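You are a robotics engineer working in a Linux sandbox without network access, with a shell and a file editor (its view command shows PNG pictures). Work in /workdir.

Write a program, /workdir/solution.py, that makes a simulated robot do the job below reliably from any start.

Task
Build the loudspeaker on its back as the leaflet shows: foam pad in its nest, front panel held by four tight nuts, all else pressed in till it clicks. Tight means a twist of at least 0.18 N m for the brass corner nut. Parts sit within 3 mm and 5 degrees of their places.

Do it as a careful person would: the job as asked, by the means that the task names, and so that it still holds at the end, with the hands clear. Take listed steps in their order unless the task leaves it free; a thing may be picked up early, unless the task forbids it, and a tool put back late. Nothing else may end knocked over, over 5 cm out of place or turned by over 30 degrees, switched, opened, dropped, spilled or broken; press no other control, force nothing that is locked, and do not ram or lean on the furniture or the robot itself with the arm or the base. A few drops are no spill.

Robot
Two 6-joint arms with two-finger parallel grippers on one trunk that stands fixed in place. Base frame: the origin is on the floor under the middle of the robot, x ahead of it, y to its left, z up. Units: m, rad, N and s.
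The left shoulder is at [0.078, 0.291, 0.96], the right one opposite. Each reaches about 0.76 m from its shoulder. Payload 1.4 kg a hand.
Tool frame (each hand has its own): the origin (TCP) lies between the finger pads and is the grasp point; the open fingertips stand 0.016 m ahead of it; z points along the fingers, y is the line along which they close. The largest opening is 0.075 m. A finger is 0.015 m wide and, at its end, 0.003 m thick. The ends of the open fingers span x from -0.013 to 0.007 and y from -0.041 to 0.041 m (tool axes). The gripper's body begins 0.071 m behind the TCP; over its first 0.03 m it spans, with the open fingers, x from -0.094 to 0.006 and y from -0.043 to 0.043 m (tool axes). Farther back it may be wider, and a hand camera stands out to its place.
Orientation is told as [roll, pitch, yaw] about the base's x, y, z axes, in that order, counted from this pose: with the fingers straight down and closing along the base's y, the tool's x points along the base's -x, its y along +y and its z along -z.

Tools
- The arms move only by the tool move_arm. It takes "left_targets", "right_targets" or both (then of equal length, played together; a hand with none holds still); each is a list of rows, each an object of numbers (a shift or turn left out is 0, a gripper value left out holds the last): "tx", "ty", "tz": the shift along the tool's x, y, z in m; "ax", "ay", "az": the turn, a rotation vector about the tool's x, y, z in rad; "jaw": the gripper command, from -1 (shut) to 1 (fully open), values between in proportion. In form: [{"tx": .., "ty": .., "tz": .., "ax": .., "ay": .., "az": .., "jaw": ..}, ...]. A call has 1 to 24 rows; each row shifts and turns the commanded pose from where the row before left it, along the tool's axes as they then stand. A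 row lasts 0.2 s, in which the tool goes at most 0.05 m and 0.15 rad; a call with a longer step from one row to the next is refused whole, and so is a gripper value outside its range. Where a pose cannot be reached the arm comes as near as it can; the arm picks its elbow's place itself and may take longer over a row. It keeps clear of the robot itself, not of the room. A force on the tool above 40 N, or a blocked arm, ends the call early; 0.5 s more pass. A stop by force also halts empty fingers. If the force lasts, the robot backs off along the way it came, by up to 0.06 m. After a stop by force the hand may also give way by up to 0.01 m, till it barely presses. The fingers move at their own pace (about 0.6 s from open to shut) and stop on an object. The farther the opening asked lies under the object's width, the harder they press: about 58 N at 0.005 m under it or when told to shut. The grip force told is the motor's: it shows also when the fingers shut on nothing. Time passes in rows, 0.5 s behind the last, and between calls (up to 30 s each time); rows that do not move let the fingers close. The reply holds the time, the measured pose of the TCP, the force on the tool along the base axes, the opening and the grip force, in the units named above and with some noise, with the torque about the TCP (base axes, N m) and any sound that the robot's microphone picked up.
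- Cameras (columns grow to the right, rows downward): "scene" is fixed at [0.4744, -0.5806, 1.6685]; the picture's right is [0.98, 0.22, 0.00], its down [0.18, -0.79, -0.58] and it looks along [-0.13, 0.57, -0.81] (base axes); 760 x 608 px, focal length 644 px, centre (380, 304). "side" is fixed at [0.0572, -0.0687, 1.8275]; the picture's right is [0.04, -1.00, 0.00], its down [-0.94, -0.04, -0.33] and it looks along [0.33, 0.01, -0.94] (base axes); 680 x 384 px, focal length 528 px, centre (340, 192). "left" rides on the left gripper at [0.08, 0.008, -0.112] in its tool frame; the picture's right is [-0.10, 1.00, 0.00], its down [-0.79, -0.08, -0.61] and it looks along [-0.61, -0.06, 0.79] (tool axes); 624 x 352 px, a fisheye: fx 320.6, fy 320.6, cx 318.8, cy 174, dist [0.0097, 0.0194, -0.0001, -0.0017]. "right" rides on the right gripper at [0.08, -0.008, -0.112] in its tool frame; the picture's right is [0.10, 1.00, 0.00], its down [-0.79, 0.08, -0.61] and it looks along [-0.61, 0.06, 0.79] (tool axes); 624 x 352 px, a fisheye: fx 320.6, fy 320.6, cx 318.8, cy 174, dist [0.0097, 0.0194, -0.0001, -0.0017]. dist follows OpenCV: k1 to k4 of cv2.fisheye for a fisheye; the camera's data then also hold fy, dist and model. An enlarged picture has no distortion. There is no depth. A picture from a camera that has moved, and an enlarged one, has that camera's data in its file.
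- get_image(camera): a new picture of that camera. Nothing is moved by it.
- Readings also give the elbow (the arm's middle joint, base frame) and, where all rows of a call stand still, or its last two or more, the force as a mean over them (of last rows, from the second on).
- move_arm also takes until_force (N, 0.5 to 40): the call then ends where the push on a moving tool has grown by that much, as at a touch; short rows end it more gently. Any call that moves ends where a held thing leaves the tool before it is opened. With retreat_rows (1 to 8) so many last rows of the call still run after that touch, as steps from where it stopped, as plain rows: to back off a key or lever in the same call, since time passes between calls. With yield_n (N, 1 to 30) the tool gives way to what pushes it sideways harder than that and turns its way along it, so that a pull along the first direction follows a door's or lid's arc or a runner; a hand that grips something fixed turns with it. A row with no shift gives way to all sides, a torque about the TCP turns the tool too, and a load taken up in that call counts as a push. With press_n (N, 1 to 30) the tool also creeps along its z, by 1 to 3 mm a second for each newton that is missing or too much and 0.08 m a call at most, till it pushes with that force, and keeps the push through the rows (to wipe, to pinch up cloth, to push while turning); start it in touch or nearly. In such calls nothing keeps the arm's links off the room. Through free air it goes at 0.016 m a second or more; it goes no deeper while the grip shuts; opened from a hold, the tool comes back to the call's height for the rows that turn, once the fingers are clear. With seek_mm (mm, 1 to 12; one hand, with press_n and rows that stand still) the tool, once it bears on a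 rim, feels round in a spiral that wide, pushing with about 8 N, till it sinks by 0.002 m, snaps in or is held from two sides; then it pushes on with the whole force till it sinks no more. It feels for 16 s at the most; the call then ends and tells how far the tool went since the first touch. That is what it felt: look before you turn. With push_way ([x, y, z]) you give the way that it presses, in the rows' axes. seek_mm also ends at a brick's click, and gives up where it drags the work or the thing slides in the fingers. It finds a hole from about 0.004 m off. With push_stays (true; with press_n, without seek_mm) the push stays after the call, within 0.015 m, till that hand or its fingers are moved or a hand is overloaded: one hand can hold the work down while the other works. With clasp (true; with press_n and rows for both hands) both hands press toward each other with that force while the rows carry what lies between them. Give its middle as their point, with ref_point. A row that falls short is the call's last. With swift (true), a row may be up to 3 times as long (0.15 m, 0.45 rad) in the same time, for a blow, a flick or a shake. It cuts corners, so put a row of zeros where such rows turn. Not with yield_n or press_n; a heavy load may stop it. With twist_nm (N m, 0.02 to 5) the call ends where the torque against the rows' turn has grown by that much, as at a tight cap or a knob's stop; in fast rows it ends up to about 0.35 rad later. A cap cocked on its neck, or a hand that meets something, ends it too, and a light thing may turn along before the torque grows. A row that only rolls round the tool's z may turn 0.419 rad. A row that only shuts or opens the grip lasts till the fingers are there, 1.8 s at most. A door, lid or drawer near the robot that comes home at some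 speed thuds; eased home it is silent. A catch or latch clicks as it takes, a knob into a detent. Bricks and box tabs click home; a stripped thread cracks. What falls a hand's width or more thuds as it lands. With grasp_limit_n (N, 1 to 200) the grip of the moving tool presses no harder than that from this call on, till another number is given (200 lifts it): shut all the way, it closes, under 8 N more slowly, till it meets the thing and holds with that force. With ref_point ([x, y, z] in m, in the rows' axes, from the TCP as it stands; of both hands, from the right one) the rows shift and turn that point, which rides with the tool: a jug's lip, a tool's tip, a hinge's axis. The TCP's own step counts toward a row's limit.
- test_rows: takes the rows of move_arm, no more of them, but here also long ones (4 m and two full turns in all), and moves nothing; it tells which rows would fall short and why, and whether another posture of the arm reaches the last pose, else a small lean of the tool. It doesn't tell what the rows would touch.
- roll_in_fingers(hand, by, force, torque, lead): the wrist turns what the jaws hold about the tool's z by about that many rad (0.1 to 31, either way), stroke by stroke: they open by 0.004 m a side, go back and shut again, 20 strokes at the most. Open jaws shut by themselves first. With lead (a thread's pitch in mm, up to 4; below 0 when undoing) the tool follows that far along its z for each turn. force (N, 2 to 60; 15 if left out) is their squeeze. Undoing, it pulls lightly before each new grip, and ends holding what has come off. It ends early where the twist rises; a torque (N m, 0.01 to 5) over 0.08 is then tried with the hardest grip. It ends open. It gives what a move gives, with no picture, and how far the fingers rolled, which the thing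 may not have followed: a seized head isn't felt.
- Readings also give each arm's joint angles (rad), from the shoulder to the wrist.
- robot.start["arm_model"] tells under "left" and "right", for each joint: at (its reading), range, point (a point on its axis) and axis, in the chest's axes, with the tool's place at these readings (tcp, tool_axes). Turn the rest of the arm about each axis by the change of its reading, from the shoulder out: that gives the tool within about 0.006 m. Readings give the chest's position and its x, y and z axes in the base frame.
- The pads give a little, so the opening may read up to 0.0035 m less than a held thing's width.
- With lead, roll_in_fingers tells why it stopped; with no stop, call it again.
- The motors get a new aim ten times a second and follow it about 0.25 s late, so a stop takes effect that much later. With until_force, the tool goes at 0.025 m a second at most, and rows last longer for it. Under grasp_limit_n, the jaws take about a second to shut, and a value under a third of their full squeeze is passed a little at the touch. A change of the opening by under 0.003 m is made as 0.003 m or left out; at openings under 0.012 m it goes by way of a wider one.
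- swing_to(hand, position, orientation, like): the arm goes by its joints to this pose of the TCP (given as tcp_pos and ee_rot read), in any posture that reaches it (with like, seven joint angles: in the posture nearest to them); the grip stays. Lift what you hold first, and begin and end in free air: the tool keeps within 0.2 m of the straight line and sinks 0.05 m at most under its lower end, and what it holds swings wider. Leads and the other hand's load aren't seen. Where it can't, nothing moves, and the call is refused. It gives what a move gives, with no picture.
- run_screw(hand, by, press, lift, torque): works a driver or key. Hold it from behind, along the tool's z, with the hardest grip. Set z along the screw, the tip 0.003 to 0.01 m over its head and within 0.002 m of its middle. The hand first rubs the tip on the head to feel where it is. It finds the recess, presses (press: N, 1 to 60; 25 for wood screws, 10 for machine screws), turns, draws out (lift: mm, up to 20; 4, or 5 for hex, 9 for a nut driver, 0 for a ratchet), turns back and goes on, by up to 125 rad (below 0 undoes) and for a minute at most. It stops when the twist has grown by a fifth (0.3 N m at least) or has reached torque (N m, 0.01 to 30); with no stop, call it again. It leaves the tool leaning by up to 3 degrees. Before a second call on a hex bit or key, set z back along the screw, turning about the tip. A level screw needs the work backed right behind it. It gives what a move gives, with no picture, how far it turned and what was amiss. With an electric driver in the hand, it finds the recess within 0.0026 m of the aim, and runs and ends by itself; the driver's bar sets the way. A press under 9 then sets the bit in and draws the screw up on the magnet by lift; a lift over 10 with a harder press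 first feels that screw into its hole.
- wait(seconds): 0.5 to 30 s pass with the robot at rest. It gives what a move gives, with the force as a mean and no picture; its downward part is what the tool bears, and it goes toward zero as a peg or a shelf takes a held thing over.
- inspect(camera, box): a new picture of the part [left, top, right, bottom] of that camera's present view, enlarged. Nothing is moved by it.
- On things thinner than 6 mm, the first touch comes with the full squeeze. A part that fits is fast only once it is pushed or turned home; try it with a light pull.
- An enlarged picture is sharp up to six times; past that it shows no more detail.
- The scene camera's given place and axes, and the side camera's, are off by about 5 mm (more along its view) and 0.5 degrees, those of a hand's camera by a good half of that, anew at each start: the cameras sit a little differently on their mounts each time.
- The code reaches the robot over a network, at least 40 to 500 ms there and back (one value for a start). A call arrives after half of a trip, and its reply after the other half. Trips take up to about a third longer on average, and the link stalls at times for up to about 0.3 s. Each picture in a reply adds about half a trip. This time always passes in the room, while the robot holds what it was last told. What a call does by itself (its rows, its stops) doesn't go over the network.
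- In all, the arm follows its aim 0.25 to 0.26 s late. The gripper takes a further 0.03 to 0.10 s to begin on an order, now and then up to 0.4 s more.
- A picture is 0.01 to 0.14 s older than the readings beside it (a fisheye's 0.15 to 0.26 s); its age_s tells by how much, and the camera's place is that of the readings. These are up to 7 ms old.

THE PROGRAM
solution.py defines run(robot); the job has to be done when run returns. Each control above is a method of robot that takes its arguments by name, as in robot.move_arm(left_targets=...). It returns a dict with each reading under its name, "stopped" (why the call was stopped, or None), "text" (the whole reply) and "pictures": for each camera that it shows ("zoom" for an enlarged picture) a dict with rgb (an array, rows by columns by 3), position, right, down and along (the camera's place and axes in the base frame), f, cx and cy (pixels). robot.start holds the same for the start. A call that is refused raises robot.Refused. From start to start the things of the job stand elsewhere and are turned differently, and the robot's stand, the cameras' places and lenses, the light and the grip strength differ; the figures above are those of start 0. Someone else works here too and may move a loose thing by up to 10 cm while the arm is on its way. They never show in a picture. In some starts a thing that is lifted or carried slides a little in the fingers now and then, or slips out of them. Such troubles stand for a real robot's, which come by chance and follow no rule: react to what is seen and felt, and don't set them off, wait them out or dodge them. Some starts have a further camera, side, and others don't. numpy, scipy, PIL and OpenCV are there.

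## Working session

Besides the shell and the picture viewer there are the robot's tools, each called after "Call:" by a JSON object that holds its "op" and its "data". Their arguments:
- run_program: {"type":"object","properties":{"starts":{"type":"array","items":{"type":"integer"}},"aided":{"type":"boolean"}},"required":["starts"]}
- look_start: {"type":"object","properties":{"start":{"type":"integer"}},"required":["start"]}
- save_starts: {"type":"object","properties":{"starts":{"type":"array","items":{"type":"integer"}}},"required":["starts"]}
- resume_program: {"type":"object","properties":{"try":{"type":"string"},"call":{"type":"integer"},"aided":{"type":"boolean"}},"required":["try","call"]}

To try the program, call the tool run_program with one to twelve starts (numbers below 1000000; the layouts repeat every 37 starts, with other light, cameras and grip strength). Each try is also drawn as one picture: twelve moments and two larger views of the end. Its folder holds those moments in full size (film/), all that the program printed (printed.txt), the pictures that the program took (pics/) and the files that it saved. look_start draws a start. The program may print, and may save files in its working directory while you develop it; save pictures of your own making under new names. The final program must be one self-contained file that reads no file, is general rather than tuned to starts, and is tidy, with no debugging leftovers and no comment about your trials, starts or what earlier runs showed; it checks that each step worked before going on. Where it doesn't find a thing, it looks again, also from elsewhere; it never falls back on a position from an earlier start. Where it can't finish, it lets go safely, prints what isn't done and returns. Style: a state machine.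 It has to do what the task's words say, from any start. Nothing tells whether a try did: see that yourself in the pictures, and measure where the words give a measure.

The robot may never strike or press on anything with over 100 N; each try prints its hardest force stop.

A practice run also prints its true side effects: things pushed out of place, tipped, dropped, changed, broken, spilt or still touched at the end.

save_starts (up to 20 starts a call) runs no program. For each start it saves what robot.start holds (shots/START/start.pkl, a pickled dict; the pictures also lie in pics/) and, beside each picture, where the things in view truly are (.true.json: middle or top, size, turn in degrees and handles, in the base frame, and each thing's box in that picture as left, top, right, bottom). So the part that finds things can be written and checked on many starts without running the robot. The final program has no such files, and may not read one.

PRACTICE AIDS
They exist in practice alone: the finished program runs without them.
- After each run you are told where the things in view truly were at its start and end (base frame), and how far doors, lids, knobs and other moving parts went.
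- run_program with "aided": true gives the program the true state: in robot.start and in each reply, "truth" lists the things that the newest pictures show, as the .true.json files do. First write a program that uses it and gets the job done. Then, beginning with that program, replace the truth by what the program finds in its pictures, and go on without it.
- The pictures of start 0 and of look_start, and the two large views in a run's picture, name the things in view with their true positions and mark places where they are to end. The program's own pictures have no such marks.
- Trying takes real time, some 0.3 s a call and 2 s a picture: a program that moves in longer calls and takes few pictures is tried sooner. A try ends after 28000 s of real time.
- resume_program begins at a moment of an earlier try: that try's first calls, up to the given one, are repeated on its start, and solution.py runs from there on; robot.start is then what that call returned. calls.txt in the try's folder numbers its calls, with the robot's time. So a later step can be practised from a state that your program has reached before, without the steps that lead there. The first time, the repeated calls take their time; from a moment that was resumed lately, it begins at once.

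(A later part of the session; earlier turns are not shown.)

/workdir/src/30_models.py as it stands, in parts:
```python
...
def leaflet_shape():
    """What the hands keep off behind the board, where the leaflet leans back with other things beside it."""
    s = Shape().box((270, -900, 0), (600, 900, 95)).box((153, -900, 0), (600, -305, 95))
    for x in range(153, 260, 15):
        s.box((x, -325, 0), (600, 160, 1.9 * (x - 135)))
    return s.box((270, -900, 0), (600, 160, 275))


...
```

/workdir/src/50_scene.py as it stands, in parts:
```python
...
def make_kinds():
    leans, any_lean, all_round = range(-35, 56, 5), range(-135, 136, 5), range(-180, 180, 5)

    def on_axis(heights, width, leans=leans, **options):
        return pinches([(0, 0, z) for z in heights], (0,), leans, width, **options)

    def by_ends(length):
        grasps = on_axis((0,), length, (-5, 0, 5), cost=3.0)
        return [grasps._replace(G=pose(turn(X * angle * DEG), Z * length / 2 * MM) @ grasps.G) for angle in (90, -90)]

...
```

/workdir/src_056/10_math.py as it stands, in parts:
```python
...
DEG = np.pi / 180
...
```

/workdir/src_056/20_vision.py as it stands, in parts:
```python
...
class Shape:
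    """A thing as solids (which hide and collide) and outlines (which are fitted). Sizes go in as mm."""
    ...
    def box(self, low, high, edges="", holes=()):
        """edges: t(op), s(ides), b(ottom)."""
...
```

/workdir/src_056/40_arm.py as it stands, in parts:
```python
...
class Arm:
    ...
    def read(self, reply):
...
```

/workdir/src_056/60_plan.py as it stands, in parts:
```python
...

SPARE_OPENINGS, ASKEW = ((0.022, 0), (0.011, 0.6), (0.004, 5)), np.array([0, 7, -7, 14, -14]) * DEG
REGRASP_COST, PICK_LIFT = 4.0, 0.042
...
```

View /workdir/view/m.png

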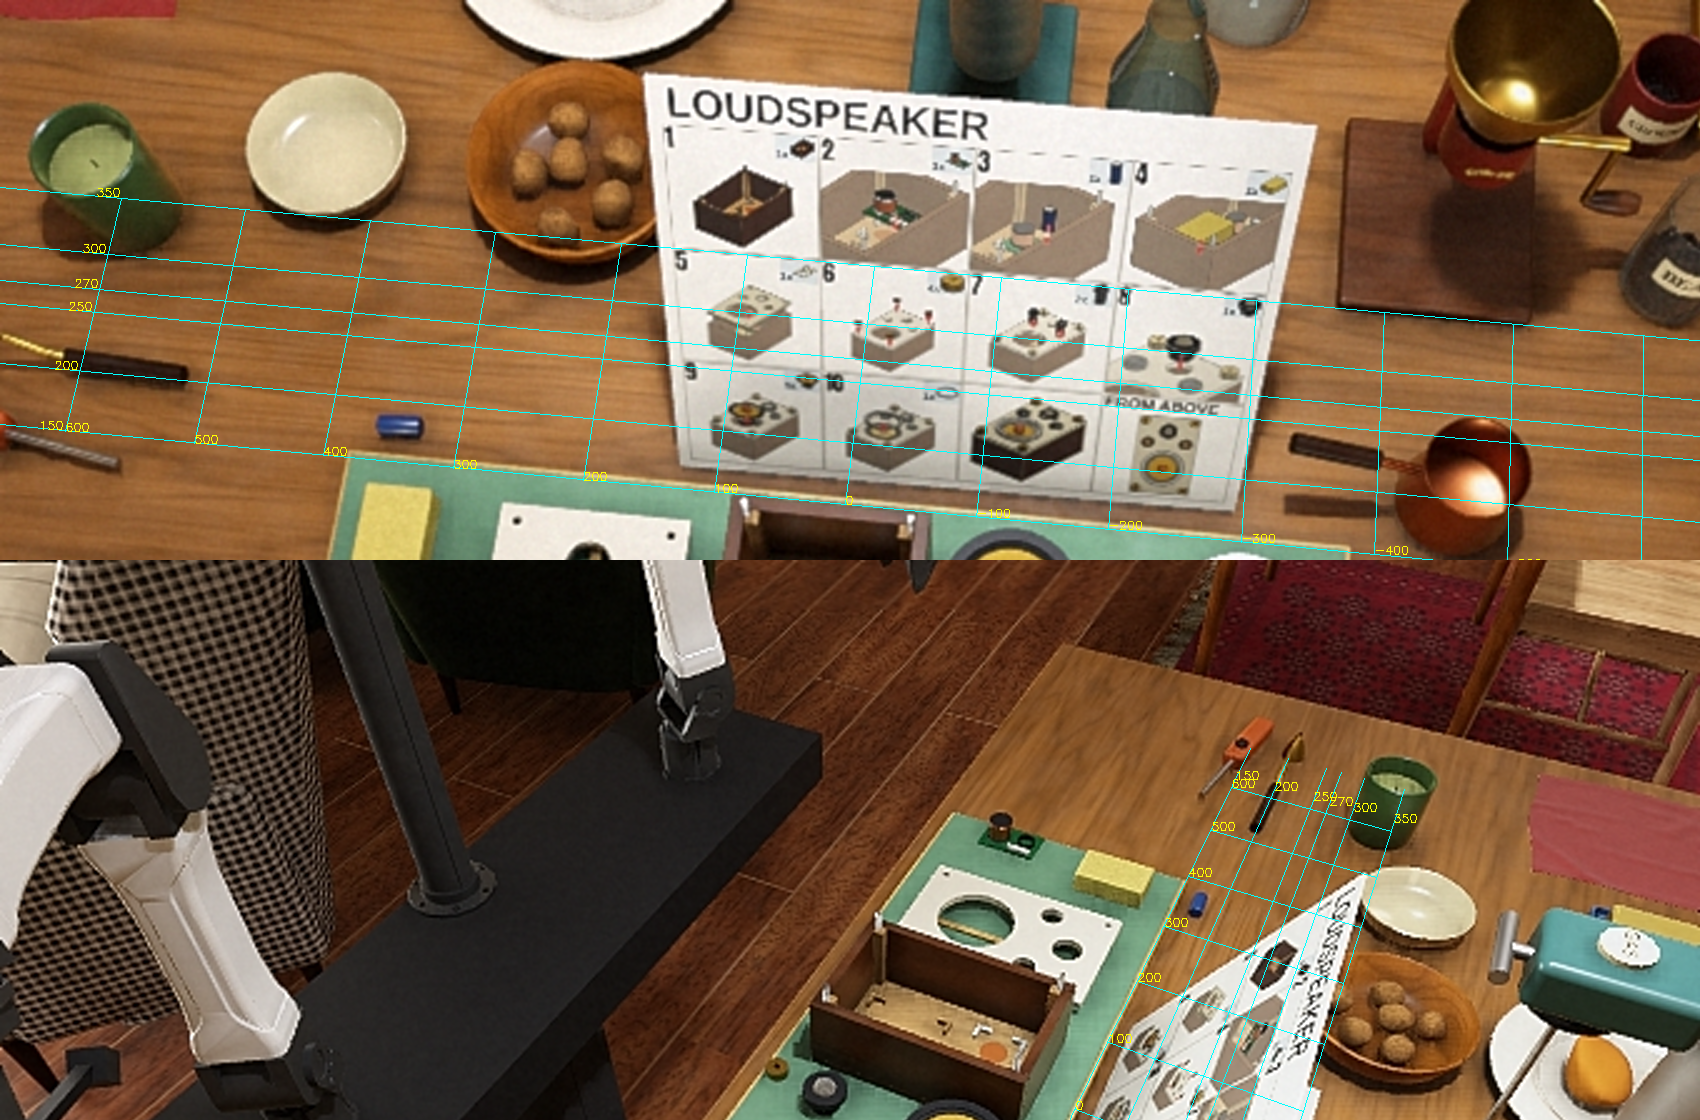

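```bash
cd /workdir && python3 - <<'E'
def sub(p,a,b):
    s=open(p).read(); assert s.count(a)==1,(a,s.count(a)); open(p,'w').write(s.replace(a,b))
sub('src/30_models.py',"Shape().box((270, -900, 0), (600, 900, 95))","Shape().box((295, -900, 0), (600, 900, 95))")
sub('src/50_scene.py',"range(-135, 136, 5)","range(-150, 151, 5)")
sub('src/60_plan.py',"np.array([0, 7, -7, 14, -14]) * DEG","np.arange(-21, 22, 7) * DEG")
E
cd dev && export OMP_NUM_THREADS=1 && nproc && (python3 t31.py .731,.456,97 .731,.456,277 .737,.456,97 .731,.456,20 .731,.456,200 & python3 t31.py .731,.456,60 .731,.456,40 .731,.456,80 .731,.456,120 .731,.456,140 .731,.456,160 & python3 t31.py .7,.45,60 .7,.45,140 .67,.45,60 .67,.45,140 .7,.45,20 .7,.45,320; wait)
```

```text
1
.7,.45,60 min lean 42 | NOWAY | 8.9 -23/50/0>45/5/0 w32 False 10s
.731,.456,60 min lean 56 | NOWAY | NOWAY | NOWAY
.731,.456,97 min lean 50 | NOWAY | NOWAY | 8.7 14/50/0>45/5/0 w32 False 11s
.7,.45,140 min lean 47 | NOWAY | 8.1 -19/50/0>135/-40/0 w16 False 4s
.67,.45,60 min lean 33 | 7.4 -30/50/0>45/5/0 w32 False 10s
.731,.456,40 min lean 47 | NOWAY | NOWAY | 7.9 26/50/0>-45/50/0 w16 False 10s
.67,.45,140 min lean 33 | NOWAY | 6.0 -33/50/0>135/-40/0 w16 False 4s
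.731,.456,277 min lean 50 | NOWAY | NOWAY | 8.7 14/50/-0>-45/5/-0 w32 False 10s
.7,.45,20 min lean 40 | 14.5 20/45/0>90/45/0 w16 False 11s
.731,.456,80 min lean 55 | NOWAY | NOWAY | 10.0 11/50/0>45/5/0 w32 False 11s
.7,.45,320 min lean 47 | NOWAY | 8.9 -19/50/0>-45/50/0 w16 False 11s
.737,.456,97 min lean 55 | NOWAY | NOWAY | NOWAY
.731,.456,120 min lean 55 | NOWAY | NOWAY | 9.2 16/50/0>45/5/0 w32 False 10s
.731,.456,20 min lean 50 | NOWAY | NOWAY | 6.8 20/50/0>-45/50/0 w16 False 10s
.731,.456,140 min lean 60 | NOWAY | NOWAY | NOWAY
.731,.456,200 min lean 47 | NOWAY | NOWAY | 5.7 20/50/0>135/-40/0 w16 False 4s
.731,.456,160 min lean 47 | NOWAY | NOWAY | 7.8 1/50/0>135/-40/0 w16 False 4s
```

```bash
cd /workdir && cat dev/stub.py && cp dev/stub.py solution.py && df -h /workdir | tail -1
```

```text
import sys,os; sys.path.insert(0,'/workdir/dev')
import harness
def run(robot):
    harness.main(robot,limit=30,stop=lambda b,s:harness.G.time>3800)
/dev/vda        252G   22G   60G  27% /
```

Call:
{"op": "run_program", "data": {"starts": [32,69,64,65,66,67,70,71,72,73,191,192], "aided": true}}

```text
start 32: the program ran to its end; ended at 2996 s after 1322 calls; force stops 0; side effects: none; picture: runs/057_start32/film.png
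truly, at the start (base frame, m): yellow foam pad middle [0.551, 0.419, 0.784], turned -90.0 degrees; cream front panel middle [0.476, 0.272, 0.789], turned -90.0 degrees; green crossover board middle [0.415, 0.446, 0.785], turned -2.0 degrees; blue capacitor middle [0.649, 0.438, 0.768], turned -87.0 degrees; brass corner nut middle [0.343, -0.004, 0.776], turned 73.0 degrees; brass corner nut middle [0.371, -0.094, 0.776], turned -90.0 degrees; brass corner nut middle [0.343, -0.129, 0.776], turned 104.0 degrees; brass corner nut middle [0.371, -0.21, 0.776], turned -90.0 degrees; woofer middle [0.546, -0.036, 0.803], turned 7.0 degrees; silver trim ring middle [0.556, -0.206, 0.775], turned -90.0 degrees; tweeter middle [0.404, -0.017, 0.786], turned -134.0 degrees; grey port tube middle [0.413, -0.312, 0.773], turned -94.0 degrees; grey port tube middle [0.51, -0.307, 0.774], turned 11.0 degrees; speaker cabinet middle [0.476, 0.094, 0.823], turned -90.0 degrees; speaker work board middle [0.476, 0.094, 0.773], turned -90.0 degrees
truly, at the end (base frame, m): yellow foam pad middle [0.432, 0.086, 0.794], turned -93.0 degrees; cream front panel middle [0.477, 0.084, 0.86], turned -93.0 degrees; green crossover board middle [0.528, 0.081, 0.795], turned -93.0 degrees; blue capacitor middle [0.527, 0.062, 0.801], turned 99.0 degrees; brass corner nut middle [0.376, 0.032, 0.87], turned -112.0 degrees; brass corner nut middle [0.576, 0.136, 0.87], turned -98.0 degrees; brass corner nut middle [0.382, 0.146, 0.87], turned -101.0 degrees; brass corner nut middle [0.57, 0.022, 0.87], turned -77.0 degrees; woofer middle [0.441, 0.086, 0.856], turned 23.0 degrees; silver trim ring middle [0.441, 0.086, 0.873], turned -49.0 degrees; tweeter middle [0.547, 0.081, 0.865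], turned 75.0 degrees; grey port tube middle [0.516, 0.126, 0.855], turned 155.0 degrees; grey port tube middle [0.511, 0.038, 0.855], turned -145.0 degrees
truly, parts that move: lighter trigger slides from 0 (shut) to 3 (open) mm: -0 at the start, -0 to -0 on the way, -0 at the end; coffee mill crank turns from 0 (shut) to 360 (open) degrees: 0 at the start, 0 to 0 on the way, 0 at the end; music box lid turns from 0 (shut) to 100 (open) degrees: -0 at the start, -0 to -0 on the way, -0 at the end
left: [] t 2995 cpu 190 mem 210 nut:INSERT:Stopped nut:search

start 69: the program ran to its end; ended at 3066 s after 1303 calls; force stops 0; side effects: none; picture: runs/057_start69/film.png
truly, at the start (base frame, m): yellow foam pad middle [0.551, 0.419, 0.784], turned -90.0 degrees; cream front panel middle [0.476, 0.272, 0.789], turned -90.0 degrees; green crossover board middle [0.415, 0.446, 0.785], turned -2.0 degrees; blue capacitor middle [0.649, 0.438, 0.768], turned -87.0 degrees; brass corner nut middle [0.343, -0.004, 0.776], turned 73.0 degrees; brass corner nut middle [0.371, -0.094, 0.776], turned -90.0 degrees; brass corner nut middle [0.343, -0.129, 0.776], turned 104.0 degrees; brass corner nut middle [0.371, -0.21, 0.776], turned -90.0 degrees; woofer middle [0.546, -0.036, 0.803], turned 7.0 degrees; silver trim ring middle [0.556, -0.206, 0.775], turned -90.0 degrees; tweeter middle [0.404, -0.017, 0.786], turned -134.0 degrees; grey port tube middle [0.413, -0.312, 0.773], turned -94.0 degrees; grey port tube middle [0.51, -0.307, 0.774], turned 11.0 degrees; speaker cabinet middle [0.476, 0.094, 0.823], turned -90.0 degrees; speaker work board middle [0.476, 0.094, 0.773], turned -90.0 degrees
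truly, at the end (base frame, m): yellow foam pad middle [0.428, 0.09, 0.794], turned -91.0 degrees; cream front panel middle [0.473, 0.09, 0.86], turned -91.0 degrees; green crossover board middle [0.525, 0.089, 0.795], turned -90.0 degrees; blue capacitor middle [0.525, 0.07, 0.801], turned 59.0 degrees; brass corner nut middle [0.375, 0.033, 0.87], turned 17.0 degrees; brass corner nut middle [0.57, 0.145, 0.87], turned -66.0 degrees; brass corner nut middle [0.376, 0.147, 0.87], turned 164.0 degrees; brass corner nut middle [0.569, 0.031, 0.87], turned -124.0 degrees; woofer middle [0.437, 0.09, 0.856], turned 23.0 degrees; silver trim ring middle [0.437, 0.09, 0.873], turned -61.0 degrees; tweeter middle [0.543, 0.089, 0.865], turned 75.0 degrees; grey port tube middle [0.511, 0.134, 0.855], turned 173.0 degrees; grey port tube middle [0.51, 0.046, 0.855], turned 158.0 degrees
truly, parts that move: lighter trigger slides from 0 (shut) to 3 (open) mm: -0 at the start, -0 to -0 on the way, -0 at the end; music box lid turns from 0 (shut) to 100 (open) degrees: -0 at the start, -0 to -0 on the way, -0 at the end; coffee mill crank turns from 0 (shut) to 360 (open) degrees: 0 at the start, 0 to 0 on the way, 0 at the end
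left: [] t 3065 cpu 180 mem 211 nut:STANCE:Lost

start 64: the program ran to its end; ended at 2036 s after 1102 calls; force stops 0; side effects: none; picture: runs/057_start64/film.png
truly, at the start (base frame, m): yellow foam pad middle [0.451, 0.319, 0.784], turned -90.0 degrees; cream front panel middle [0.376, 0.172, 0.789], turned -90.0 degrees; green crossover board middle [0.355, 0.358, 0.785], turned -77.0 degrees; blue capacitor middle [0.523, 0.37, 0.779], turned -12.0 degrees; brass corner nut middle [0.25, -0.135, 0.776], turned -41.0 degrees; brass corner nut middle [0.271, -0.194, 0.776], turned -90.0 degrees; brass corner nut middle [0.271, -0.252, 0.776], turned -90.0 degrees; brass corner nut middle [0.271, -0.31, 0.776], turned -90.0 degrees; woofer middle [0.456, -0.166, 0.803], turned -90.0 degrees; silver trim ring middle [0.456, -0.306, 0.775], turned -90.0 degrees; tweeter middle [0.312, -0.119, 0.786], turned -7.0 degrees; grey port tube middle [0.348, -0.221, 0.79], turned -90.0 degrees; grey port tube middle [0.346, -0.323, 0.784], turned 157.0 degrees; speaker cabinet middle [0.376, -0.006, 0.823], turned -90.0 degrees; speaker work board middle [0.376, -0.006, 0.773], turned -90.0 degrees; loudspeaker leaflet middle [0.628, -0.1, 0.893], turned -90.0 degrees
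truly, at the end (base frame, m): yellow foam pad middle [0.332, -0.002, 0.794], turned -92.0 degrees; cream front panel middle [0.376, -0.002, 0.86], turned -92.0 degrees; green crossover board middle [0.429, -0.005, 0.795], turned -92.0 degrees; blue capacitor middle [0.428, -0.024, 0.801], turned 39.0 degrees; brass corner nut middle [0.278, -0.056, 0.87], turned 142.0 degrees; brass corner nut middle [0.476, 0.05, 0.87], turned -169.0 degrees; brass corner nut middle [0.282, 0.058, 0.87], turned -28.0 degrees; brass corner nut middle [0.472, -0.064, 0.87], turned -29.0 degrees; woofer middle [0.34, -0.001, 0.856], turned -62.0 degrees; silver trim ring middle [0.34, -0.001, 0.873], turned -33.0 degrees; tweeter middle [0.446, -0.005, 0.864], turned -24.0 degrees; grey port tube middle [0.412, -0.047, 0.855], turned -46.0 degrees; grey port tube middle [0.415, 0.04, 0.855], turned -146.0 degrees; lighter trigger middle [0.515, 0.656, 0.788], slid to -0.0 (shut 0.0, open 0.003); candle lighter middle [0.513, 0.641, 0.772], turned -100.0 degrees; coffee pot middle [0.57, -0.413, 0.805], turned 90.0 degrees
truly, parts that move: lighter trigger slides from 0 (shut) to 3 (open) mm: -0 at the start, -0 to -0 on the way, -0 at the end
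left: [] t 2036 cpu 183 mem 289 foam:PICK:Lost foam:search

start 65: the program ran to its end; ended at 2229 s after 1205 calls; force stops 0; side effects: none; picture: runs/057_start65/film.png
truly, at the start (base frame, m): yellow foam pad middle [0.401, 0.269, 0.784], turned -90.0 degrees; cream front panel middle [0.326, 0.122, 0.789], turned -90.0 degrees; green crossover board middle [0.244, 0.263, 0.785], turned 25.0 degrees; blue capacitor middle [0.376, 0.225, 0.779], turned -15.0 degrees; brass corner nut middle [0.189, -0.178, 0.776], turned -101.0 degrees; brass corner nut middle [0.221, -0.244, 0.776], turned -90.0 degrees; brass corner nut middle [0.221, -0.302, 0.776], turned -90.0 degrees; brass corner nut middle [0.206, -0.329, 0.776], turned 30.0 degrees; woofer middle [0.402, -0.182, 0.803], turned 94.0 degrees; silver trim ring middle [0.406, -0.356, 0.775], turned -90.0 degrees; tweeter middle [0.259, -0.455, 0.775], turned -166.0 degrees; grey port tube middle [0.254, -0.343, 0.785], turned 134.0 degrees; grey port tube middle [0.422, -0.494, 0.773], turned 105.0 degrees; speaker cabinet middle [0.326, -0.056, 0.823], turned -90.0 degrees; speaker work board middle [0.326, -0.056, 0.773], turned -90.0 degrees; loudspeaker leaflet middle [0.578, -0.15, 0.893], turned -90.0 degrees
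truly, at the end (base frame, m): yellow foam pad middle [0.275, -0.041, 0.794], turned -94.0 degrees; cream front panel middle [0.321, -0.043, 0.86], turned -94.0 degrees; green crossover board middle [0.372, -0.047, 0.795], turned -94.0 degrees; blue capacitor middle [0.371, -0.066, 0.801], turned 53.0 degrees; brass corner nut middle [0.22, -0.095, 0.87], turned -2.0 degrees; brass corner nut middle [0.421, 0.007, 0.87], turned -14.0 degrees; brass corner nut middle [0.227, 0.019, 0.87], turned -3.0 degrees; brass corner nut middle [0.414, -0.107, 0.87], turned 168.0 degrees; woofer middle [0.285, -0.041, 0.856], turned -46.0 degrees; silver trim ring middle [0.285, -0.041, 0.873], turned -18.0 degrees; tweeter middle [0.39, -0.048, 0.865], turned 69.0 degrees; grey port tube middle [0.355, -0.089, 0.855], turned -101.0 degrees; grey port tube middle [0.36, -0.002, 0.855], turned 49.0 degrees; lighter trigger middle [0.465, 0.606, 0.788], slid to -0.0 (shut 0.0, open 0.003); candle lighter middle [0.463, 0.591, 0.772], turned -100.0 degrees; coffee pot middle [0.52, -0.463, 0.805], turned 90.0 degrees
truly, parts that move: lighter trigger slides from 0 (shut) to 3 (open) mm: -0 at the start, -0 to -0 on the way, -0 at the end; coffee mill crank turns from 0 (shut) to 360 (open) degrees: 0 at the start, 0 to 0 on the way, 0 at the end; music box lid turns from 0 (shut) to 100 (open) degrees: -0 at the start, -0 to -0 on the way, -0 at the end
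left: [] t 2229 cpu 197 mem 316 nut:INSERT:Askew nut:PICK:Stopped nut:search nut:INSERT:Askew nut:SET_DOWN:OutOfReach nut:SET_DOWN:OutOfReach nut:search

start 66: the program ran to its end; ended at 2222 s after 1178 calls; force stops 0; side effects: none; picture: runs/057_start66/film.png
truly, at the start (base frame, m): yellow foam pad middle [0.451, 0.319, 0.784], turned -90.0 degrees; cream front panel middle [0.376, 0.172, 0.789], turned -90.0 degrees; green crossover board middle [0.256, 0.374, 0.785], turned 62.0 degrees; blue capacitor middle [0.273, 0.286, 0.779], turned -50.0 degrees; brass corner nut middle [0.248, -0.131, 0.776], turned 112.0 degrees; brass corner nut middle [0.271, -0.194, 0.776], turned -90.0 degrees; brass corner nut middle [0.271, -0.252, 0.776], turned -90.0 degrees; brass corner nut middle [0.245, -0.305, 0.776], turned -30.0 degrees; woofer middle [0.456, -0.166, 0.803], turned -90.0 degrees; silver trim ring middle [0.456, -0.306, 0.775], turned -90.0 degrees; tweeter middle [0.327, -0.334, 0.786], turned 164.0 degrees; grey port tube middle [0.217, 0.072, 0.78], turned 163.0 degrees; grey port tube middle [0.472, -0.445, 0.773], turned -54.0 degrees; speaker cabinet middle [0.376, -0.006, 0.823], turned -90.0 degrees; speaker work board middle [0.376, -0.006, 0.773], turned -90.0 degrees; loudspeaker leaflet middle [0.628, -0.1, 0.893], turned -90.0 degrees
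truly, at the end (base frame, m): yellow foam pad middle [0.331, -0.004, 0.794], turned -91.0 degrees; cream front panel middle [0.378, -0.003, 0.86], turned -91.0 degrees; green crossover board middle [0.429, -0.005, 0.795], turned -91.0 degrees; blue capacitor middle [0.429, -0.024, 0.801], turned -20.0 degrees; brass corner nut middle [0.279, -0.06, 0.87], turned 101.0 degrees; brass corner nut middle [0.475, 0.051, 0.87], turned -57.0 degrees; brass corner nut middle [0.281, 0.054, 0.87], turned -46.0 degrees; brass corner nut middle [0.473, -0.063, 0.87], turned -151.0 degrees; woofer middle [0.342, -0.003, 0.856], turned -61.0 degrees; silver trim ring middle [0.342, -0.003, 0.873], turned -29.0 degrees; tweeter middle [0.448, -0.004, 0.865], turned -166.0 degrees; grey port tube middle [0.415, 0.04, 0.855], turned -96.0 degrees; grey port tube middle [0.414, -0.048, 0.855], turned -98.0 degrees; lighter trigger middle [0.515, 0.656, 0.788], slid to -0.0 (shut 0.0, open 0.003); candle lighter middle [0.513, 0.641, 0.772], turned -100.0 degrees; coffee pot middle [0.57, -0.413, 0.805], turned 90.0 degrees
truly, parts that move: lighter trigger slides from 0 (shut) to 3 (open) mm: -0 at the start, -0 to -0 on the way, -0 at the end; music box lid turns from 0 (shut) to 100 (open) degrees: -0 at the start, -0 to -0 on the way, -0 at the end; coffee mill crank turns from 0 (shut) to 360 (open) degrees: 0 at the start, 0 to 0 on the way, 0 at the end
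left: [] t 2222 cpu 226 mem 270 crossover:PICK:OutOfReach crossover:search capacitor:SET_DOWN:Stopped capacitor:search

start 67: the program ran to its end; ended at 2313 s after 1205 calls; force stops 0; side effects: none; picture: runs/057_start67/film.png
truly, at the start (base frame, m): yellow foam pad middle [0.551, 0.369, 0.784], turned -90.0 degrees; cream front panel middle [0.476, 0.222, 0.789], turned -90.0 degrees; green crossover board middle [0.359, 0.365, 0.785], turned -144.0 degrees; blue capacitor middle [0.459, 0.334, 0.779], turned -65.0 degrees; brass corner nut middle [0.351, -0.061, 0.776], turned 179.0 degrees; brass corner nut middle [0.371, -0.144, 0.776], turned -90.0 degrees; brass corner nut middle [0.371, -0.202, 0.776], turned -90.0 degrees; brass corner nut middle [0.371, -0.26, 0.776], turned -90.0 degrees; woofer middle [0.556, -0.116, 0.803], turned -90.0 degrees; silver trim ring middle [0.556, -0.256, 0.775], turned -90.0 degrees; tweeter middle [0.421, -0.248, 0.786], turned 166.0 degrees; grey port tube middle [0.333, -0.304, 0.785], turned -92.0 degrees; grey port tube middle [0.517, -0.335, 0.783], turned -94.0 degrees; speaker cabinet middle [0.476, 0.044, 0.823], turned -90.0 degrees; speaker work board middle [0.476, 0.044, 0.773], turned -90.0 degrees
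truly, at the end (base frame, m): yellow foam pad middle [0.434, 0.037, 0.794], turned -91.0 degrees; cream front panel middle [0.479, 0.036, 0.86], turned -91.0 degrees; green crossover board middle [0.532, 0.035, 0.795], turned -91.0 degrees; blue capacitor middle [0.531, 0.016, 0.801], turned 59.0 degrees; brass corner nut middle [0.381, -0.019, 0.87], turned 178.0 degrees; brass corner nut middle [0.578, 0.091, 0.87], turned -105.0 degrees; brass corner nut middle [0.384, 0.095, 0.87], turned -52.0 degrees; brass corner nut middle [0.575, -0.023, 0.87], turned -79.0 degrees; woofer middle [0.443, 0.037, 0.856], turned -76.0 degrees; silver trim ring middle [0.443, 0.037, 0.873], turned -46.0 degrees; tweeter middle [0.549, 0.035, 0.865], turned -164.0 degrees; grey port tube middle [0.517, 0.08, 0.855], turned 38.0 degrees; grey port tube middle [0.515, -0.008, 0.855], turned -98.0 degrees
truly, parts that move: lighter trigger slides from 0 (shut) to 3 (open) mm: -0 at the start, -0 to -0 on the way, -0 at the end; music box lid turns from 0 (shut) to 100 (open) degrees: -0 at the start, -0 to -0 on the way, -0 at the end
left: [] t 2313 cpu 196 mem 209 ring:PICK:Stopped ring:search

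start 70: the program ran to its end; ended at 2136 s after 1163 calls; force stops 0; side effects: none; picture: runs/057_start70/film.png
truly, at the start (base frame, m): yellow foam pad middle [0.551, 0.269, 0.784], turned -90.0 degrees; cream front panel middle [0.476, 0.122, 0.789], turned -90.0 degrees; green crossover board middle [0.337, 0.258, 0.785], turned -40.0 degrees; blue capacitor middle [0.462, 0.323, 0.779], turned 163.0 degrees; brass corner nut middle [0.367, -0.165, 0.776], turned 157.0 degrees; brass corner nut middle [0.371, -0.244, 0.776], turned -90.0 degrees; brass corner nut middle [0.371, -0.302, 0.776], turned -90.0 degrees; brass corner nut middle [0.37, -0.349, 0.776], turned -96.0 degrees; woofer middle [0.556, -0.216, 0.803], turned -90.0 degrees; silver trim ring middle [0.556, -0.356, 0.775], turned -90.0 degrees; tweeter middle [0.435, -0.223, 0.786], turned 130.0 degrees; grey port tube middle [0.32, -0.457, 0.773], turned -150.0 degrees; grey port tube middle [0.483, -0.466, 0.773], turned -95.0 degrees; speaker cabinet middle [0.476, -0.056, 0.823], turned -90.0 degrees; speaker work board middle [0.476, -0.056, 0.773], turned -90.0 degrees
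truly, at the end (base frame, m): yellow foam pad middle [0.43, -0.052, 0.794], turned -94.0 degrees; cream front panel middle [0.476, -0.054, 0.86], turned -93.0 degrees; green crossover board middle [0.528, -0.058, 0.795], turned -93.0 degrees; blue capacitor middle [0.527, -0.077, 0.801], turned 72.0 degrees; brass corner nut middle [0.376, -0.106, 0.87], turned 143.0 degrees; brass corner nut middle [0.577, -0.004, 0.87], turned -70.0 degrees; brass corner nut middle [0.383, 0.008, 0.87], turned -53.0 degrees; brass corner nut middle [0.57, -0.117, 0.87], turned 56.0 degrees; woofer middle [0.44, -0.052, 0.856], turned -63.0 degrees; silver trim ring middle [0.44, -0.052, 0.873], turned -18.0 degrees; tweeter middle [0.546, -0.058, 0.865], turned 142.0 degrees; grey port tube middle [0.51, -0.1, 0.855], turned -160.0 degrees; grey port tube middle [0.515, -0.012, 0.855], turned -86.0 degrees
truly, parts that move: lighter trigger slides from 0 (shut) to 3 (open) mm: -0 at the start, -0 to -0 on the way, -0 at the end; music box lid turns from 0 (shut) to 100 (open) degrees: -0 at the start, -0 to -0 on the way, -0 at the end
left: [] t 2136 cpu 177 mem 240 foam:search

start 71: the program ran to its end; ended at 2836 s after 1415 calls; force stops 0; side effects: none; picture: runs/057_start71/film.png
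truly, at the start (base frame, m): yellow foam pad middle [0.551, 0.269, 0.784], turned -90.0 degrees; cream front panel middle [0.476, 0.122, 0.789], turned -90.0 degrees; green crossover board middle [0.371, 0.312, 0.785], turned -145.0 degrees; blue capacitor middle [0.445, 0.232, 0.779], turned -3.0 degrees; brass corner nut middle [0.371, -0.186, 0.776], turned -90.0 degrees; brass corner nut middle [0.373, -0.213, 0.776], turned -163.0 degrees; brass corner nut middle [0.371, -0.302, 0.776], turned -90.0 degrees; brass corner nut middle [0.371, -0.36, 0.776], turned -90.0 degrees; woofer middle [0.556, -0.216, 0.803], turned -90.0 degrees; silver trim ring middle [0.556, -0.356, 0.775], turned -90.0 degrees; tweeter middle [0.405, -0.279, 0.786], turned -94.0 degrees; grey port tube middle [0.401, -0.372, 0.785], turned 29.0 degrees; grey port tube middle [0.451, -0.398, 0.785], turned -30.0 degrees; speaker cabinet middle [0.476, -0.056, 0.823], turned -90.0 degrees; speaker work board middle [0.476, -0.056, 0.773], turned -90.0 degrees
truly, at the end (base frame, m): yellow foam pad middle [0.436, -0.053, 0.794], turned -94.0 degrees; cream front panel middle [0.479, -0.057, 0.86], turned -95.0 degrees; green crossover board middle [0.532, -0.062, 0.795], turned -94.0 degrees; blue capacitor middle [0.53, -0.081, 0.801], turned 26.0 degrees; brass corner nut middle [0.379, -0.107, 0.87], turned -93.0 degrees; brass corner nut middle [0.581, -0.008, 0.87], turned -157.0 degrees; brass corner nut middle [0.388, 0.007, 0.87], turned 1.0 degrees; brass corner nut middle [0.572, -0.122, 0.87], turned -94.0 degrees; woofer middle [0.443, -0.045, 0.861], turned 162.0 degrees; silver trim ring middle [0.556, -0.356, 0.775], turned -90.0 degrees; tweeter middle [0.549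, -0.063, 0.865], turned 131.0 degrees; grey port tube middle [0.513, -0.104, 0.855], turned 124.0 degrees; grey port tube middle [0.52, -0.016, 0.855], turned -56.0 degrees
truly, parts that move: lighter trigger slides from 0 (shut) to 3 (open) mm: -0 at the start, -0 to -0 on the way, -0 at the end
left: ['woofer', 'ring'] t 2834 cpu 279 mem 213 nut:INSERT:Stopped nut:search woofer:INSERT:Stopped woofer:PICK:Lost woofer:search woofer:PICK:Lost woofer:search woofer:search woofer:search woofer:search woofer:search woofer:search

start 72: the program ran to its end; ended at 2381 s after 1221 calls; force stops 0; side effects: none; picture: runs/057_start72/film.png
truly, at the start (base frame, m): yellow foam pad middle [0.551, 0.419, 0.784], turned -90.0 degrees; cream front panel middle [0.476, 0.272, 0.789], turned -90.0 degrees; green crossover board middle [0.397, 0.475, 0.786], turned -30.0 degrees; blue capacitor middle [0.432, 0.405, 0.779], turned 45.0 degrees; brass corner nut middle [0.371, -0.036, 0.776], turned -90.0 degrees; brass corner nut middle [0.371, -0.094, 0.776], turned -90.0 degrees; brass corner nut middle [0.368, -0.152, 0.776], turned -106.0 degrees; brass corner nut middle [0.371, -0.21, 0.776], turned -90.0 degrees; woofer middle [0.556, -0.066, 0.803], turned -90.0 degrees; silver trim ring middle [0.556, -0.206, 0.775], turned -90.0 degrees; tweeter middle [0.448, -0.046, 0.786], turned -90.0 degrees; grey port tube middle [0.448, -0.121, 0.79], turned -90.0 degrees; grey port tube middle [0.315, -0.245, 0.779], turned 149.0 degrees; speaker cabinet middle [0.476, 0.094, 0.823], turned -90.0 degrees; speaker work board middle [0.476, 0.094, 0.773], turned -90.0 degrees
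truly, at the end (base frame, m): yellow foam pad middle [0.434, 0.09, 0.794], turned -92.0 degrees; cream front panel middle [0.477, 0.089, 0.86], turned -92.0 degrees; green crossover board middle [0.529, 0.086, 0.795], turned -92.0 degrees; blue capacitor middle [0.529, 0.067, 0.801], turned 58.0 degrees; brass corner nut middle [0.378, 0.035, 0.87], turned -92.0 degrees; brass corner nut middle [0.576, 0.141, 0.87], turned -73.0 degrees; brass corner nut middle [0.383, 0.149, 0.87], turned 135.0 degrees; brass corner nut middle [0.572, 0.027, 0.87], turned -101.0 degrees; woofer middle [0.441, 0.09, 0.856], turned -78.0 degrees; silver trim ring middle [0.441, 0.09, 0.873], turned -47.0 degrees; tweeter middle [0.547, 0.086, 0.865], turned 148.0 degrees; grey port tube middle [0.512, 0.043, 0.855], turned 58.0 degrees; grey port tube middle [0.515, 0.131, 0.855], turned -130.0 degrees
truly, parts that move: lighter trigger slides from 0 (shut) to 3 (open) mm: -0 at the start, -0 to -0 on the way, -0 at the end; music box lid turns from 0 (shut) to 100 (open) degrees: -0 at the start, -0 to -0 on the way, -0 at the end
left: [] t 2380 cpu 199 mem 209 nut:STANCE:Lost

start 73: the program ran to its end; ended at 2584 s after 1256 calls; force stops 0; side effects: none; picture: runs/057_start73/film.png
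truly, at the start (base frame, m): yellow foam pad middle [0.551, 0.419, 0.784], turned -90.0 degrees; cream front panel middle [0.476, 0.272, 0.789], turned -90.0 degrees; green crossover board middle [0.376, 0.419, 0.785], turned -90.0 degrees; blue capacitor middle [0.443, 0.47, 0.779], turned -154.0 degrees; brass corner nut middle [0.371, -0.036, 0.776], turned -90.0 degrees; brass corner nut middle [0.371, -0.094, 0.776], turned -90.0 degrees; brass corner nut middle [0.371, -0.152, 0.776], turned -90.0 degrees; brass corner nut middle [0.358, -0.208, 0.776], turned 36.0 degrees; woofer middle [0.538, -0.042, 0.803], turned -166.0 degrees; silver trim ring middle [0.556, -0.206, 0.775], turned -90.0 degrees; tweeter middle [0.373, -0.303, 0.775], turned 30.0 degrees; grey port tube middle [0.457, -0.333, 0.773], turned -115.0 degrees; grey port tube middle [0.414, -0.083, 0.785], turned 46.0 degrees; speaker cabinet middle [0.476, 0.094, 0.823], turned -90.0 degrees; speaker work board middle [0.476, 0.094, 0.773], turned -90.0 degrees; coffee pot middle [0.67, -0.313, 0.805], turned 90.0 degrees
truly, at the end (base frame, m): yellow foam pad middle [0.432, 0.077, 0.794], turned -97.0 degrees; cream front panel middle [0.476, 0.074, 0.86], turned -97.0 degrees; green crossover board middle [0.528, 0.068, 0.795], turned -96.0 degrees; blue capacitor middle [0.525, 0.049, 0.801], turned 71.0 degrees; brass corner nut middle [0.373, 0.028, 0.87], turned -109.0 degrees; brass corner nut middle [0.579, 0.119, 0.87], turned -72.0 degrees; brass corner nut middle [0.386, 0.141, 0.87], turned 65.0 degrees; brass corner nut middle [0.566, 0.006, 0.87], turned 85.0 degrees; woofer middle [0.44, 0.078, 0.856], turned -157.0 degrees; silver trim ring middle [0.44, 0.078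, 0.873], turned -67.0 degrees; tweeter middle [0.546, 0.066, 0.865], turned -157.0 degrees; grey port tube middle [0.518, 0.113, 0.855], turned 46.0 degrees; grey port tube middle [0.508, 0.026, 0.855], turned 133.0 degrees
truly, parts that move: lighter trigger slides from 0 (shut) to 3 (open) mm: -0 at the start, -0 to -0 on the way, -0 at the end; music box lid turns from 0 (shut) to 100 (open) degrees: -0 at the start, -0 to -0 on the way, -0 at the end
left: [] t 2584 cpu 184 mem 208

start 191: the program ran to its end; ended at 2636 s after 1231 calls; force stops 0; side effects: none; picture: runs/057_start191/film.png
truly, at the start (base frame, m): yellow foam pad middle [0.551, 0.319, 0.784], turned -90.0 degrees; cream front panel middle [0.476, 0.172, 0.789], turned -90.0 degrees; green crossover board middle [0.357, 0.318, 0.785], turned -87.0 degrees; blue capacitor middle [0.659, 0.359, 0.768], turned -31.0 degrees; brass corner nut middle [0.371, -0.136, 0.776], turned -90.0 degrees; brass corner nut middle [0.36, -0.195, 0.776], turned -54.0 degrees; brass corner nut middle [0.371, -0.252, 0.776], turned -90.0 degrees; brass corner nut middle [0.371, -0.279, 0.776], turned -120.0 degrees; woofer middle [0.556, -0.166, 0.803], turned -90.0 degrees; silver trim ring middle [0.556, -0.306, 0.775], turned -90.0 degrees; tweeter middle [0.429, -0.181, 0.786], turned -113.0 degrees; grey port tube middle [0.329, 0.074, 0.785], turned 82.0 degrees; grey port tube middle [0.438, -0.366, 0.785], turned -64.0 degrees; speaker cabinet middle [0.476, -0.006, 0.823], turned -90.0 degrees; speaker work board middle [0.476, -0.006, 0.773], turned -90.0 degrees
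truly, at the end (base frame, m): yellow foam pad middle [0.434, -0.008, 0.794], turned -96.0 degrees; cream front panel middle [0.48, -0.011, 0.86], turned -95.0 degrees; green crossover board middle [0.532, -0.016, 0.795], turned -95.0 degrees; blue capacitor middle [0.53, -0.035, 0.801], turned 52.0 degrees; brass corner nut middle [0.378, -0.059, 0.87], turned -88.0 degrees; brass corner nut middle [0.582, 0.036, 0.87], turned -6.0 degrees; brass corner nut middle [0.389, 0.054, 0.87], turned -49.0 degrees; brass corner nut middle [0.571, -0.077, 0.87], turned -129.0 degrees; woofer middle [0.445, -0.008, 0.856], turned -65.0 degrees; silver trim ring middle [0.445, -0.008, 0.873], turned -50.0 degrees; tweeter middle [0.55, -0.017, 0.865], turned -104.0 degrees; grey port tube middle [0.521, 0.029, 0.855], turned -111.0 degrees; grey port tube middle [0.513, -0.058, 0.855], turned -104.0 degrees
truly, parts that move: lighter trigger slides from 0 (shut) to 3 (open) mm: -0 at the start, -0 to -0 on the way, -0 at the end; music box lid turns from 0 (shut) to 100 (open) degrees: -0 at the start, -0 to -0 on the way, -0 at the end
left: [] t 2636 cpu 211 mem 280 capacitor:search capacitor:noway

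start 192: the program ran to its end; ended at 2699 s after 1268 calls; force stops 0; side effects: none; picture: runs/057_start192/film.png
truly, at the start (base frame, m): yellow foam pad middle [0.495, 0.252, 0.784], turned 155.0 degrees; cream front panel middle [0.426, 0.072, 0.789], turned -90.0 degrees; green crossover board middle [0.308, 0.266, 0.785], turned 139.0 degrees; blue capacitor middle [0.397, 0.221, 0.779], turned 168.0 degrees; brass corner nut middle [0.321, -0.236, 0.776], turned -90.0 degrees; brass corner nut middle [0.321, -0.294, 0.776], turned -90.0 degrees; brass corner nut middle [0.321, -0.352, 0.776], turned -90.0 degrees; brass corner nut middle [0.321, -0.41, 0.776], turned -90.0 degrees; woofer middle [0.506, -0.266, 0.803], turned -90.0 degrees; silver trim ring middle [0.506, -0.406, 0.775], turned -90.0 degrees; tweeter middle [0.398, -0.246, 0.786], turned -90.0 degrees; grey port tube middle [0.514, -0.48, 0.785], turned -19.0 degrees; grey port tube middle [0.395, -0.461, 0.785], turned 3.0 degrees; speaker cabinet middle [0.426, -0.106, 0.823], turned -90.0 degrees; speaker work board middle [0.426, -0.106, 0.773], turned -90.0 degrees; loudspeaker leaflet middle [0.688, -0.185, 0.893], turned -89.0 degrees
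truly, at the end (base frame, m): yellow foam pad middle [0.381, -0.104, 0.794], turned -91.0 degrees; cream front panel middle [0.424, -0.103, 0.86], turned -91.0 degrees; green crossover board middle [0.477, -0.105, 0.795], turned -91.0 degrees; blue capacitor middle [0.476, -0.124, 0.801], turned -91.0 degrees; brass corner nut middle [0.327, -0.158, 0.87], turned -90.0 degrees; brass corner nut middle [0.523, -0.049, 0.87], turned -77.0 degrees; brass corner nut middle [0.329, -0.044, 0.87], turned -177.0 degrees; brass corner nut middle [0.521, -0.163, 0.87], turned 145.0 degrees; woofer middle [0.388, -0.102, 0.856], turned -62.0 degrees; silver trim ring middle [0.388, -0.102, 0.873], turned -48.0 degrees; tweeter middle [0.494, -0.104, 0.865], turned -77.0 degrees; grey port tube middle [0.462, -0.06, 0.855], turned -113.0 degrees; grey port tube middle [0.46, -0.148, 0.855], turned -112.0 degrees; lighter trigger middle [0.566, 0.555, 0.788], slid to -0.0 (shut 0.0, open 0.003); candle lighter middle [0.563, 0.541, 0.772], turned -100.0 degrees
truly, parts that move: lighter trigger slides from 0 (shut) to 3 (open) mm: -0 at the start, -0 to -0 on the way, -0 at the end; music box lid turns from 0 (shut) to 100 (open) degrees: -0 at the start, -0 to -0 on the way, -0 at the end; coffee mill crank turns from 0 (shut) to 360 (open) degrees: 0 at the start, 0 to 0 on the way, 0 at the end
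left: [] t 2699 cpu 242 mem 231 crossover:PICK:Stopped crossover:search foam:PICK:Stopped foam:search nut:INSERT:Stopped nut:INSERT:Stopped nut:search
```

```bash
cd /workdir && grep -H "TROUBLE" runs/057_*/log.txt | sed 's/runs.057_start//; s/.log.txt//' | cut -c1-190; grep -n "woofer" runs/057_start71/log.txt | head -5
```

```text
192:   TROUBLE Stopped('stopped in row 7 (left hand): the held thing left the tool; the commanded pose is now the measured one')
192:   TROUBLE Stopped('stopped in row 7 (left hand): the held thing left the tool; the commanded pose is now the measured one')
192:   TROUBLE Stopped('stopped in row 5 (right hand): the held thing left the tool; the commanded pose is now the measured one')
192:   TROUBLE Stopped('stopped in row 12 (right hand): the held thing left the tool; the commanded pose is now the measured one')
32:   TROUBLE Stopped('stopped in row 5 (left hand): the held thing left the tool; the commanded pose is now the measured one')
64:   TROUBLE Lost('the fingers missed the foam')
65:   TROUBLE Askew('the nut has turned in the fingers')
65:   TROUBLE Stopped('stopped in row 5 (right hand): the arm was blocked; the commanded pose is now the measured one')
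65:   TROUBLE Askew('the nut has turned in the fingers')
65:   TROUBLE OutOfReach("a pose is out of the arm's reach")
65:   TROUBLE OutOfReach("a pose is out of the arm's reach")
66:   TROUBLE OutOfReach("a pose is out of the arm's reach")
66:   TROUBLE Stopped('stopped in row 4 (left hand): the held thing left the tool; the commanded pose is now the measured one')
67:   TROUBLE Stopped('stopped in row 7 (right hand): the held thing left the tool; the commanded pose is now the measured one')
69:   TROUBLE Lost('the nut is not on its stud')
71:   TROUBLE Stopped('stopped in row 7 (right hand): the held thing left the tool; the commanded pose is now the measured one')
71:   TROUBLE Stopped('stopped in row 1 (right hand): the held thing left the tool; the commanded pose is now the measured one')
71:   TROUBLE Lost('the fingers missed the woofer')
71:   TROUBLE Lost('the fingers missed the woofer')
72:   TROUBLE Lost('the nut is not on its stud')
23:   search woofer 24 0.70[80.6 -160.4 31.7]
862:SLIDE woofer c1019 t2111 u165 r4060
877:LOOK woofer c1040 t2144 u166 r4163
879:   see woofer r -105/-10/1 0.90 moved [-1.4 1.9 0.4] 0.3deg tilt 0 err [1.0 -1.4 0.5] y-90 t0 #220
880:PLAN woofer c1046 t2159 u167 r4178
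```

```bash
cd /workdir && n=$(grep -n "^PICK woofer" runs/057_start71/log.txt | head -1 | cut -d: -f1); sed -n "$n,+110p" runs/057_start71/log.txt | cut -c1-200
```

```text
PICK woofer c1046 t2159 u167 r4178
   see woofer r -105/-10/1 0.91 moved [0.7 0.3 0.1] 0.1deg tilt 0 err [0.2 -1.7 0.4] y-90 t0 #221
   trim -105/-10/-0 [-0.3 -0.7 0.7] -> [-0.3 -0.7 0.7] 0 calls
   trim -105/-10/-0 [-0.3 -0.7 0.7] -> [-0.3 -0.7 0.7] 0 calls
   jaw 0 -> 20.7
   see woofer r -105/-10/-0 0.90 moved [-0.1 -0.2 -0.0] 0.2deg tilt 0 err [0.5 -1.6 1.4] y-90 t0 #222
INSERT woofer c1053 t2170 u167 r4193
      ! 1057 stopped in row 1 (right hand): the held thing left the tool; the commanded pose is now the measured one
   TROUBLE Stopped('stopped in row 1 (right hand): the held thing left the tool; the commanded pose is now the measured one')
RECOVER woofer c1057 t2181 u168 r4208
woofer: stopped in row 1 (right hand): the held thing left the tool; the commanded pose is now the measured one
   jaw 0 -> 0.0
   jaw 12 -> 12.0
LOOK woofer c1063 t2190 u168 r4215
   see woofer r 150/-10/-0 0.43 moved [5.6 -5.9 0.2] 22.3deg tilt 21 err [-9.3 2.4 -36.3] y162 t9 #223
PLAN woofer c1065 t2192 u169 r4218
   plan woofer right 7.5 final 11/20/3 25/40/0 G [-6.2 0.0 64.5] open [44.0 44.0]
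PICK woofer c1065 t2192 u169 r4218
   see woofer r 11/19/3 0.02 moved [0.0 0.0 0.0] 0.0deg tilt 21 err [-9.3 2.4 -36.3] y162 t9 #224
LOOK woofer c1069 t2202 u169 r4228
   see woofer r 150/-10/0 0.42 moved [1.8 -0.9 -0.3] 21.2deg tilt 9 err [-11.0 3.3 -36.0] y162 t9 #225
PLAN woofer c1073 t2211 u170 r4237
   plan woofer right 3.5 final 145/-4/-6 145/-10/0 G [-1.9 0.0 66.5] open [44.0 44.0]
PICK woofer c1073 t2211 u170 r4237
   see woofer r 145/-4/-6 0.43 moved [1.5 -5.8 -0.2] 0.5deg tilt 8 err [-12.5 9.0 -37.7] y162 t9 #226
PLAN woofer c1075 t2214 u171 r4240
   plan woofer right 3.4 final 145/-4/-6 145/-10/0 G [-1.9 0.0 66.5] open [44.0 44.0]
PICK woofer c1075 t2214 u171 r4241
   see woofer r 145/-4/-5 0.41 moved [1.3 -1.1 -0.3] 0.1deg tilt 8 err [-13.8 10.2 -37.5] y162 t9 #227
   trim 145/-5/-5 [0.1 2.6 -0.4] -> [-1.4 -0.6 0.2] 3 calls
   trim 145/-5/-5 [-1.4 -0.6 0.2] -> [-1.4 -0.6 0.2] 0 calls
   jaw 0 -> 0.0
   TROUBLE Lost('the fingers missed the woofer')
RECOVER woofer c1083 t2228 u171 r4251
woofer: the fingers missed the woofer
   jaw 12 -> 12.0
SEARCH woofer c1087 t2234 u171 r4256
   search woofer 8
   stock cpu 10
LOOK woofer c1103 t2263 u182 r4300
   see woofer r 150/-10/0 0.45 moved [-1.6 6.4 -0.6] 0.2deg tilt 8 err [-12.3 3.8 -36.9] y162 t9 #228
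PLAN woofer c1106 t2283 u183 r4314
   plan woofer right 3.5 final 145/-4/-6 145/-10/0 G [-1.9 0.0 66.5] open [44.0 44.0]
PICK woofer c1106 t2283 u183 r4315
   see woofer r 145/-4/-6 0.42 moved [1.6 -4.8 -0.8] 0.3deg tilt 8 err [-13.9 8.6 -37.1] y162 t9 #229
   trim 145/-5/-6 [-1.5 -0.6 -4.0] -> [0.3 -0.5 -1.9] 1 calls
   trim 145/-5/-6 [0.3 -0.5 -1.9] -> [0.3 -0.5 -1.9] 0 calls
   jaw 0 -> 0.0
   TROUBLE Lost('the fingers missed the woofer')
RECOVER woofer c1112 t2293 u184 r4324
woofer: the fingers missed the woofer
   jaw 12 -> 12.0
SEARCH woofer c1116 t2300 u184 r4328
   search woofer 8
   stock cpu 9
LOOK woofer c1131 t2328 u194 r4369
SEARCH woofer c1131 t2328 u194 r4369
   search woofer 24
   stock cpu 12
SEARCH woofer c1179 t2411 u208 r4475
   search woofer 24
   stock cpu 11
SEARCH woofer c1225 t2493 u221 r4575
   search woofer 24
   stock cpu 12
SEARCH woofer c1271 t2574 u235 r4675
   search woofer 24
   stock cpu 13
SEARCH woofer c1319 t2660 u250 r4779
   search woofer 24
   stock cpu 13
SEARCH woofer c1367 t2747 u264 r4885
   search woofer 24
   stock cpu 12
Not done: woofer, ring (the fingers missed the woofer)
```

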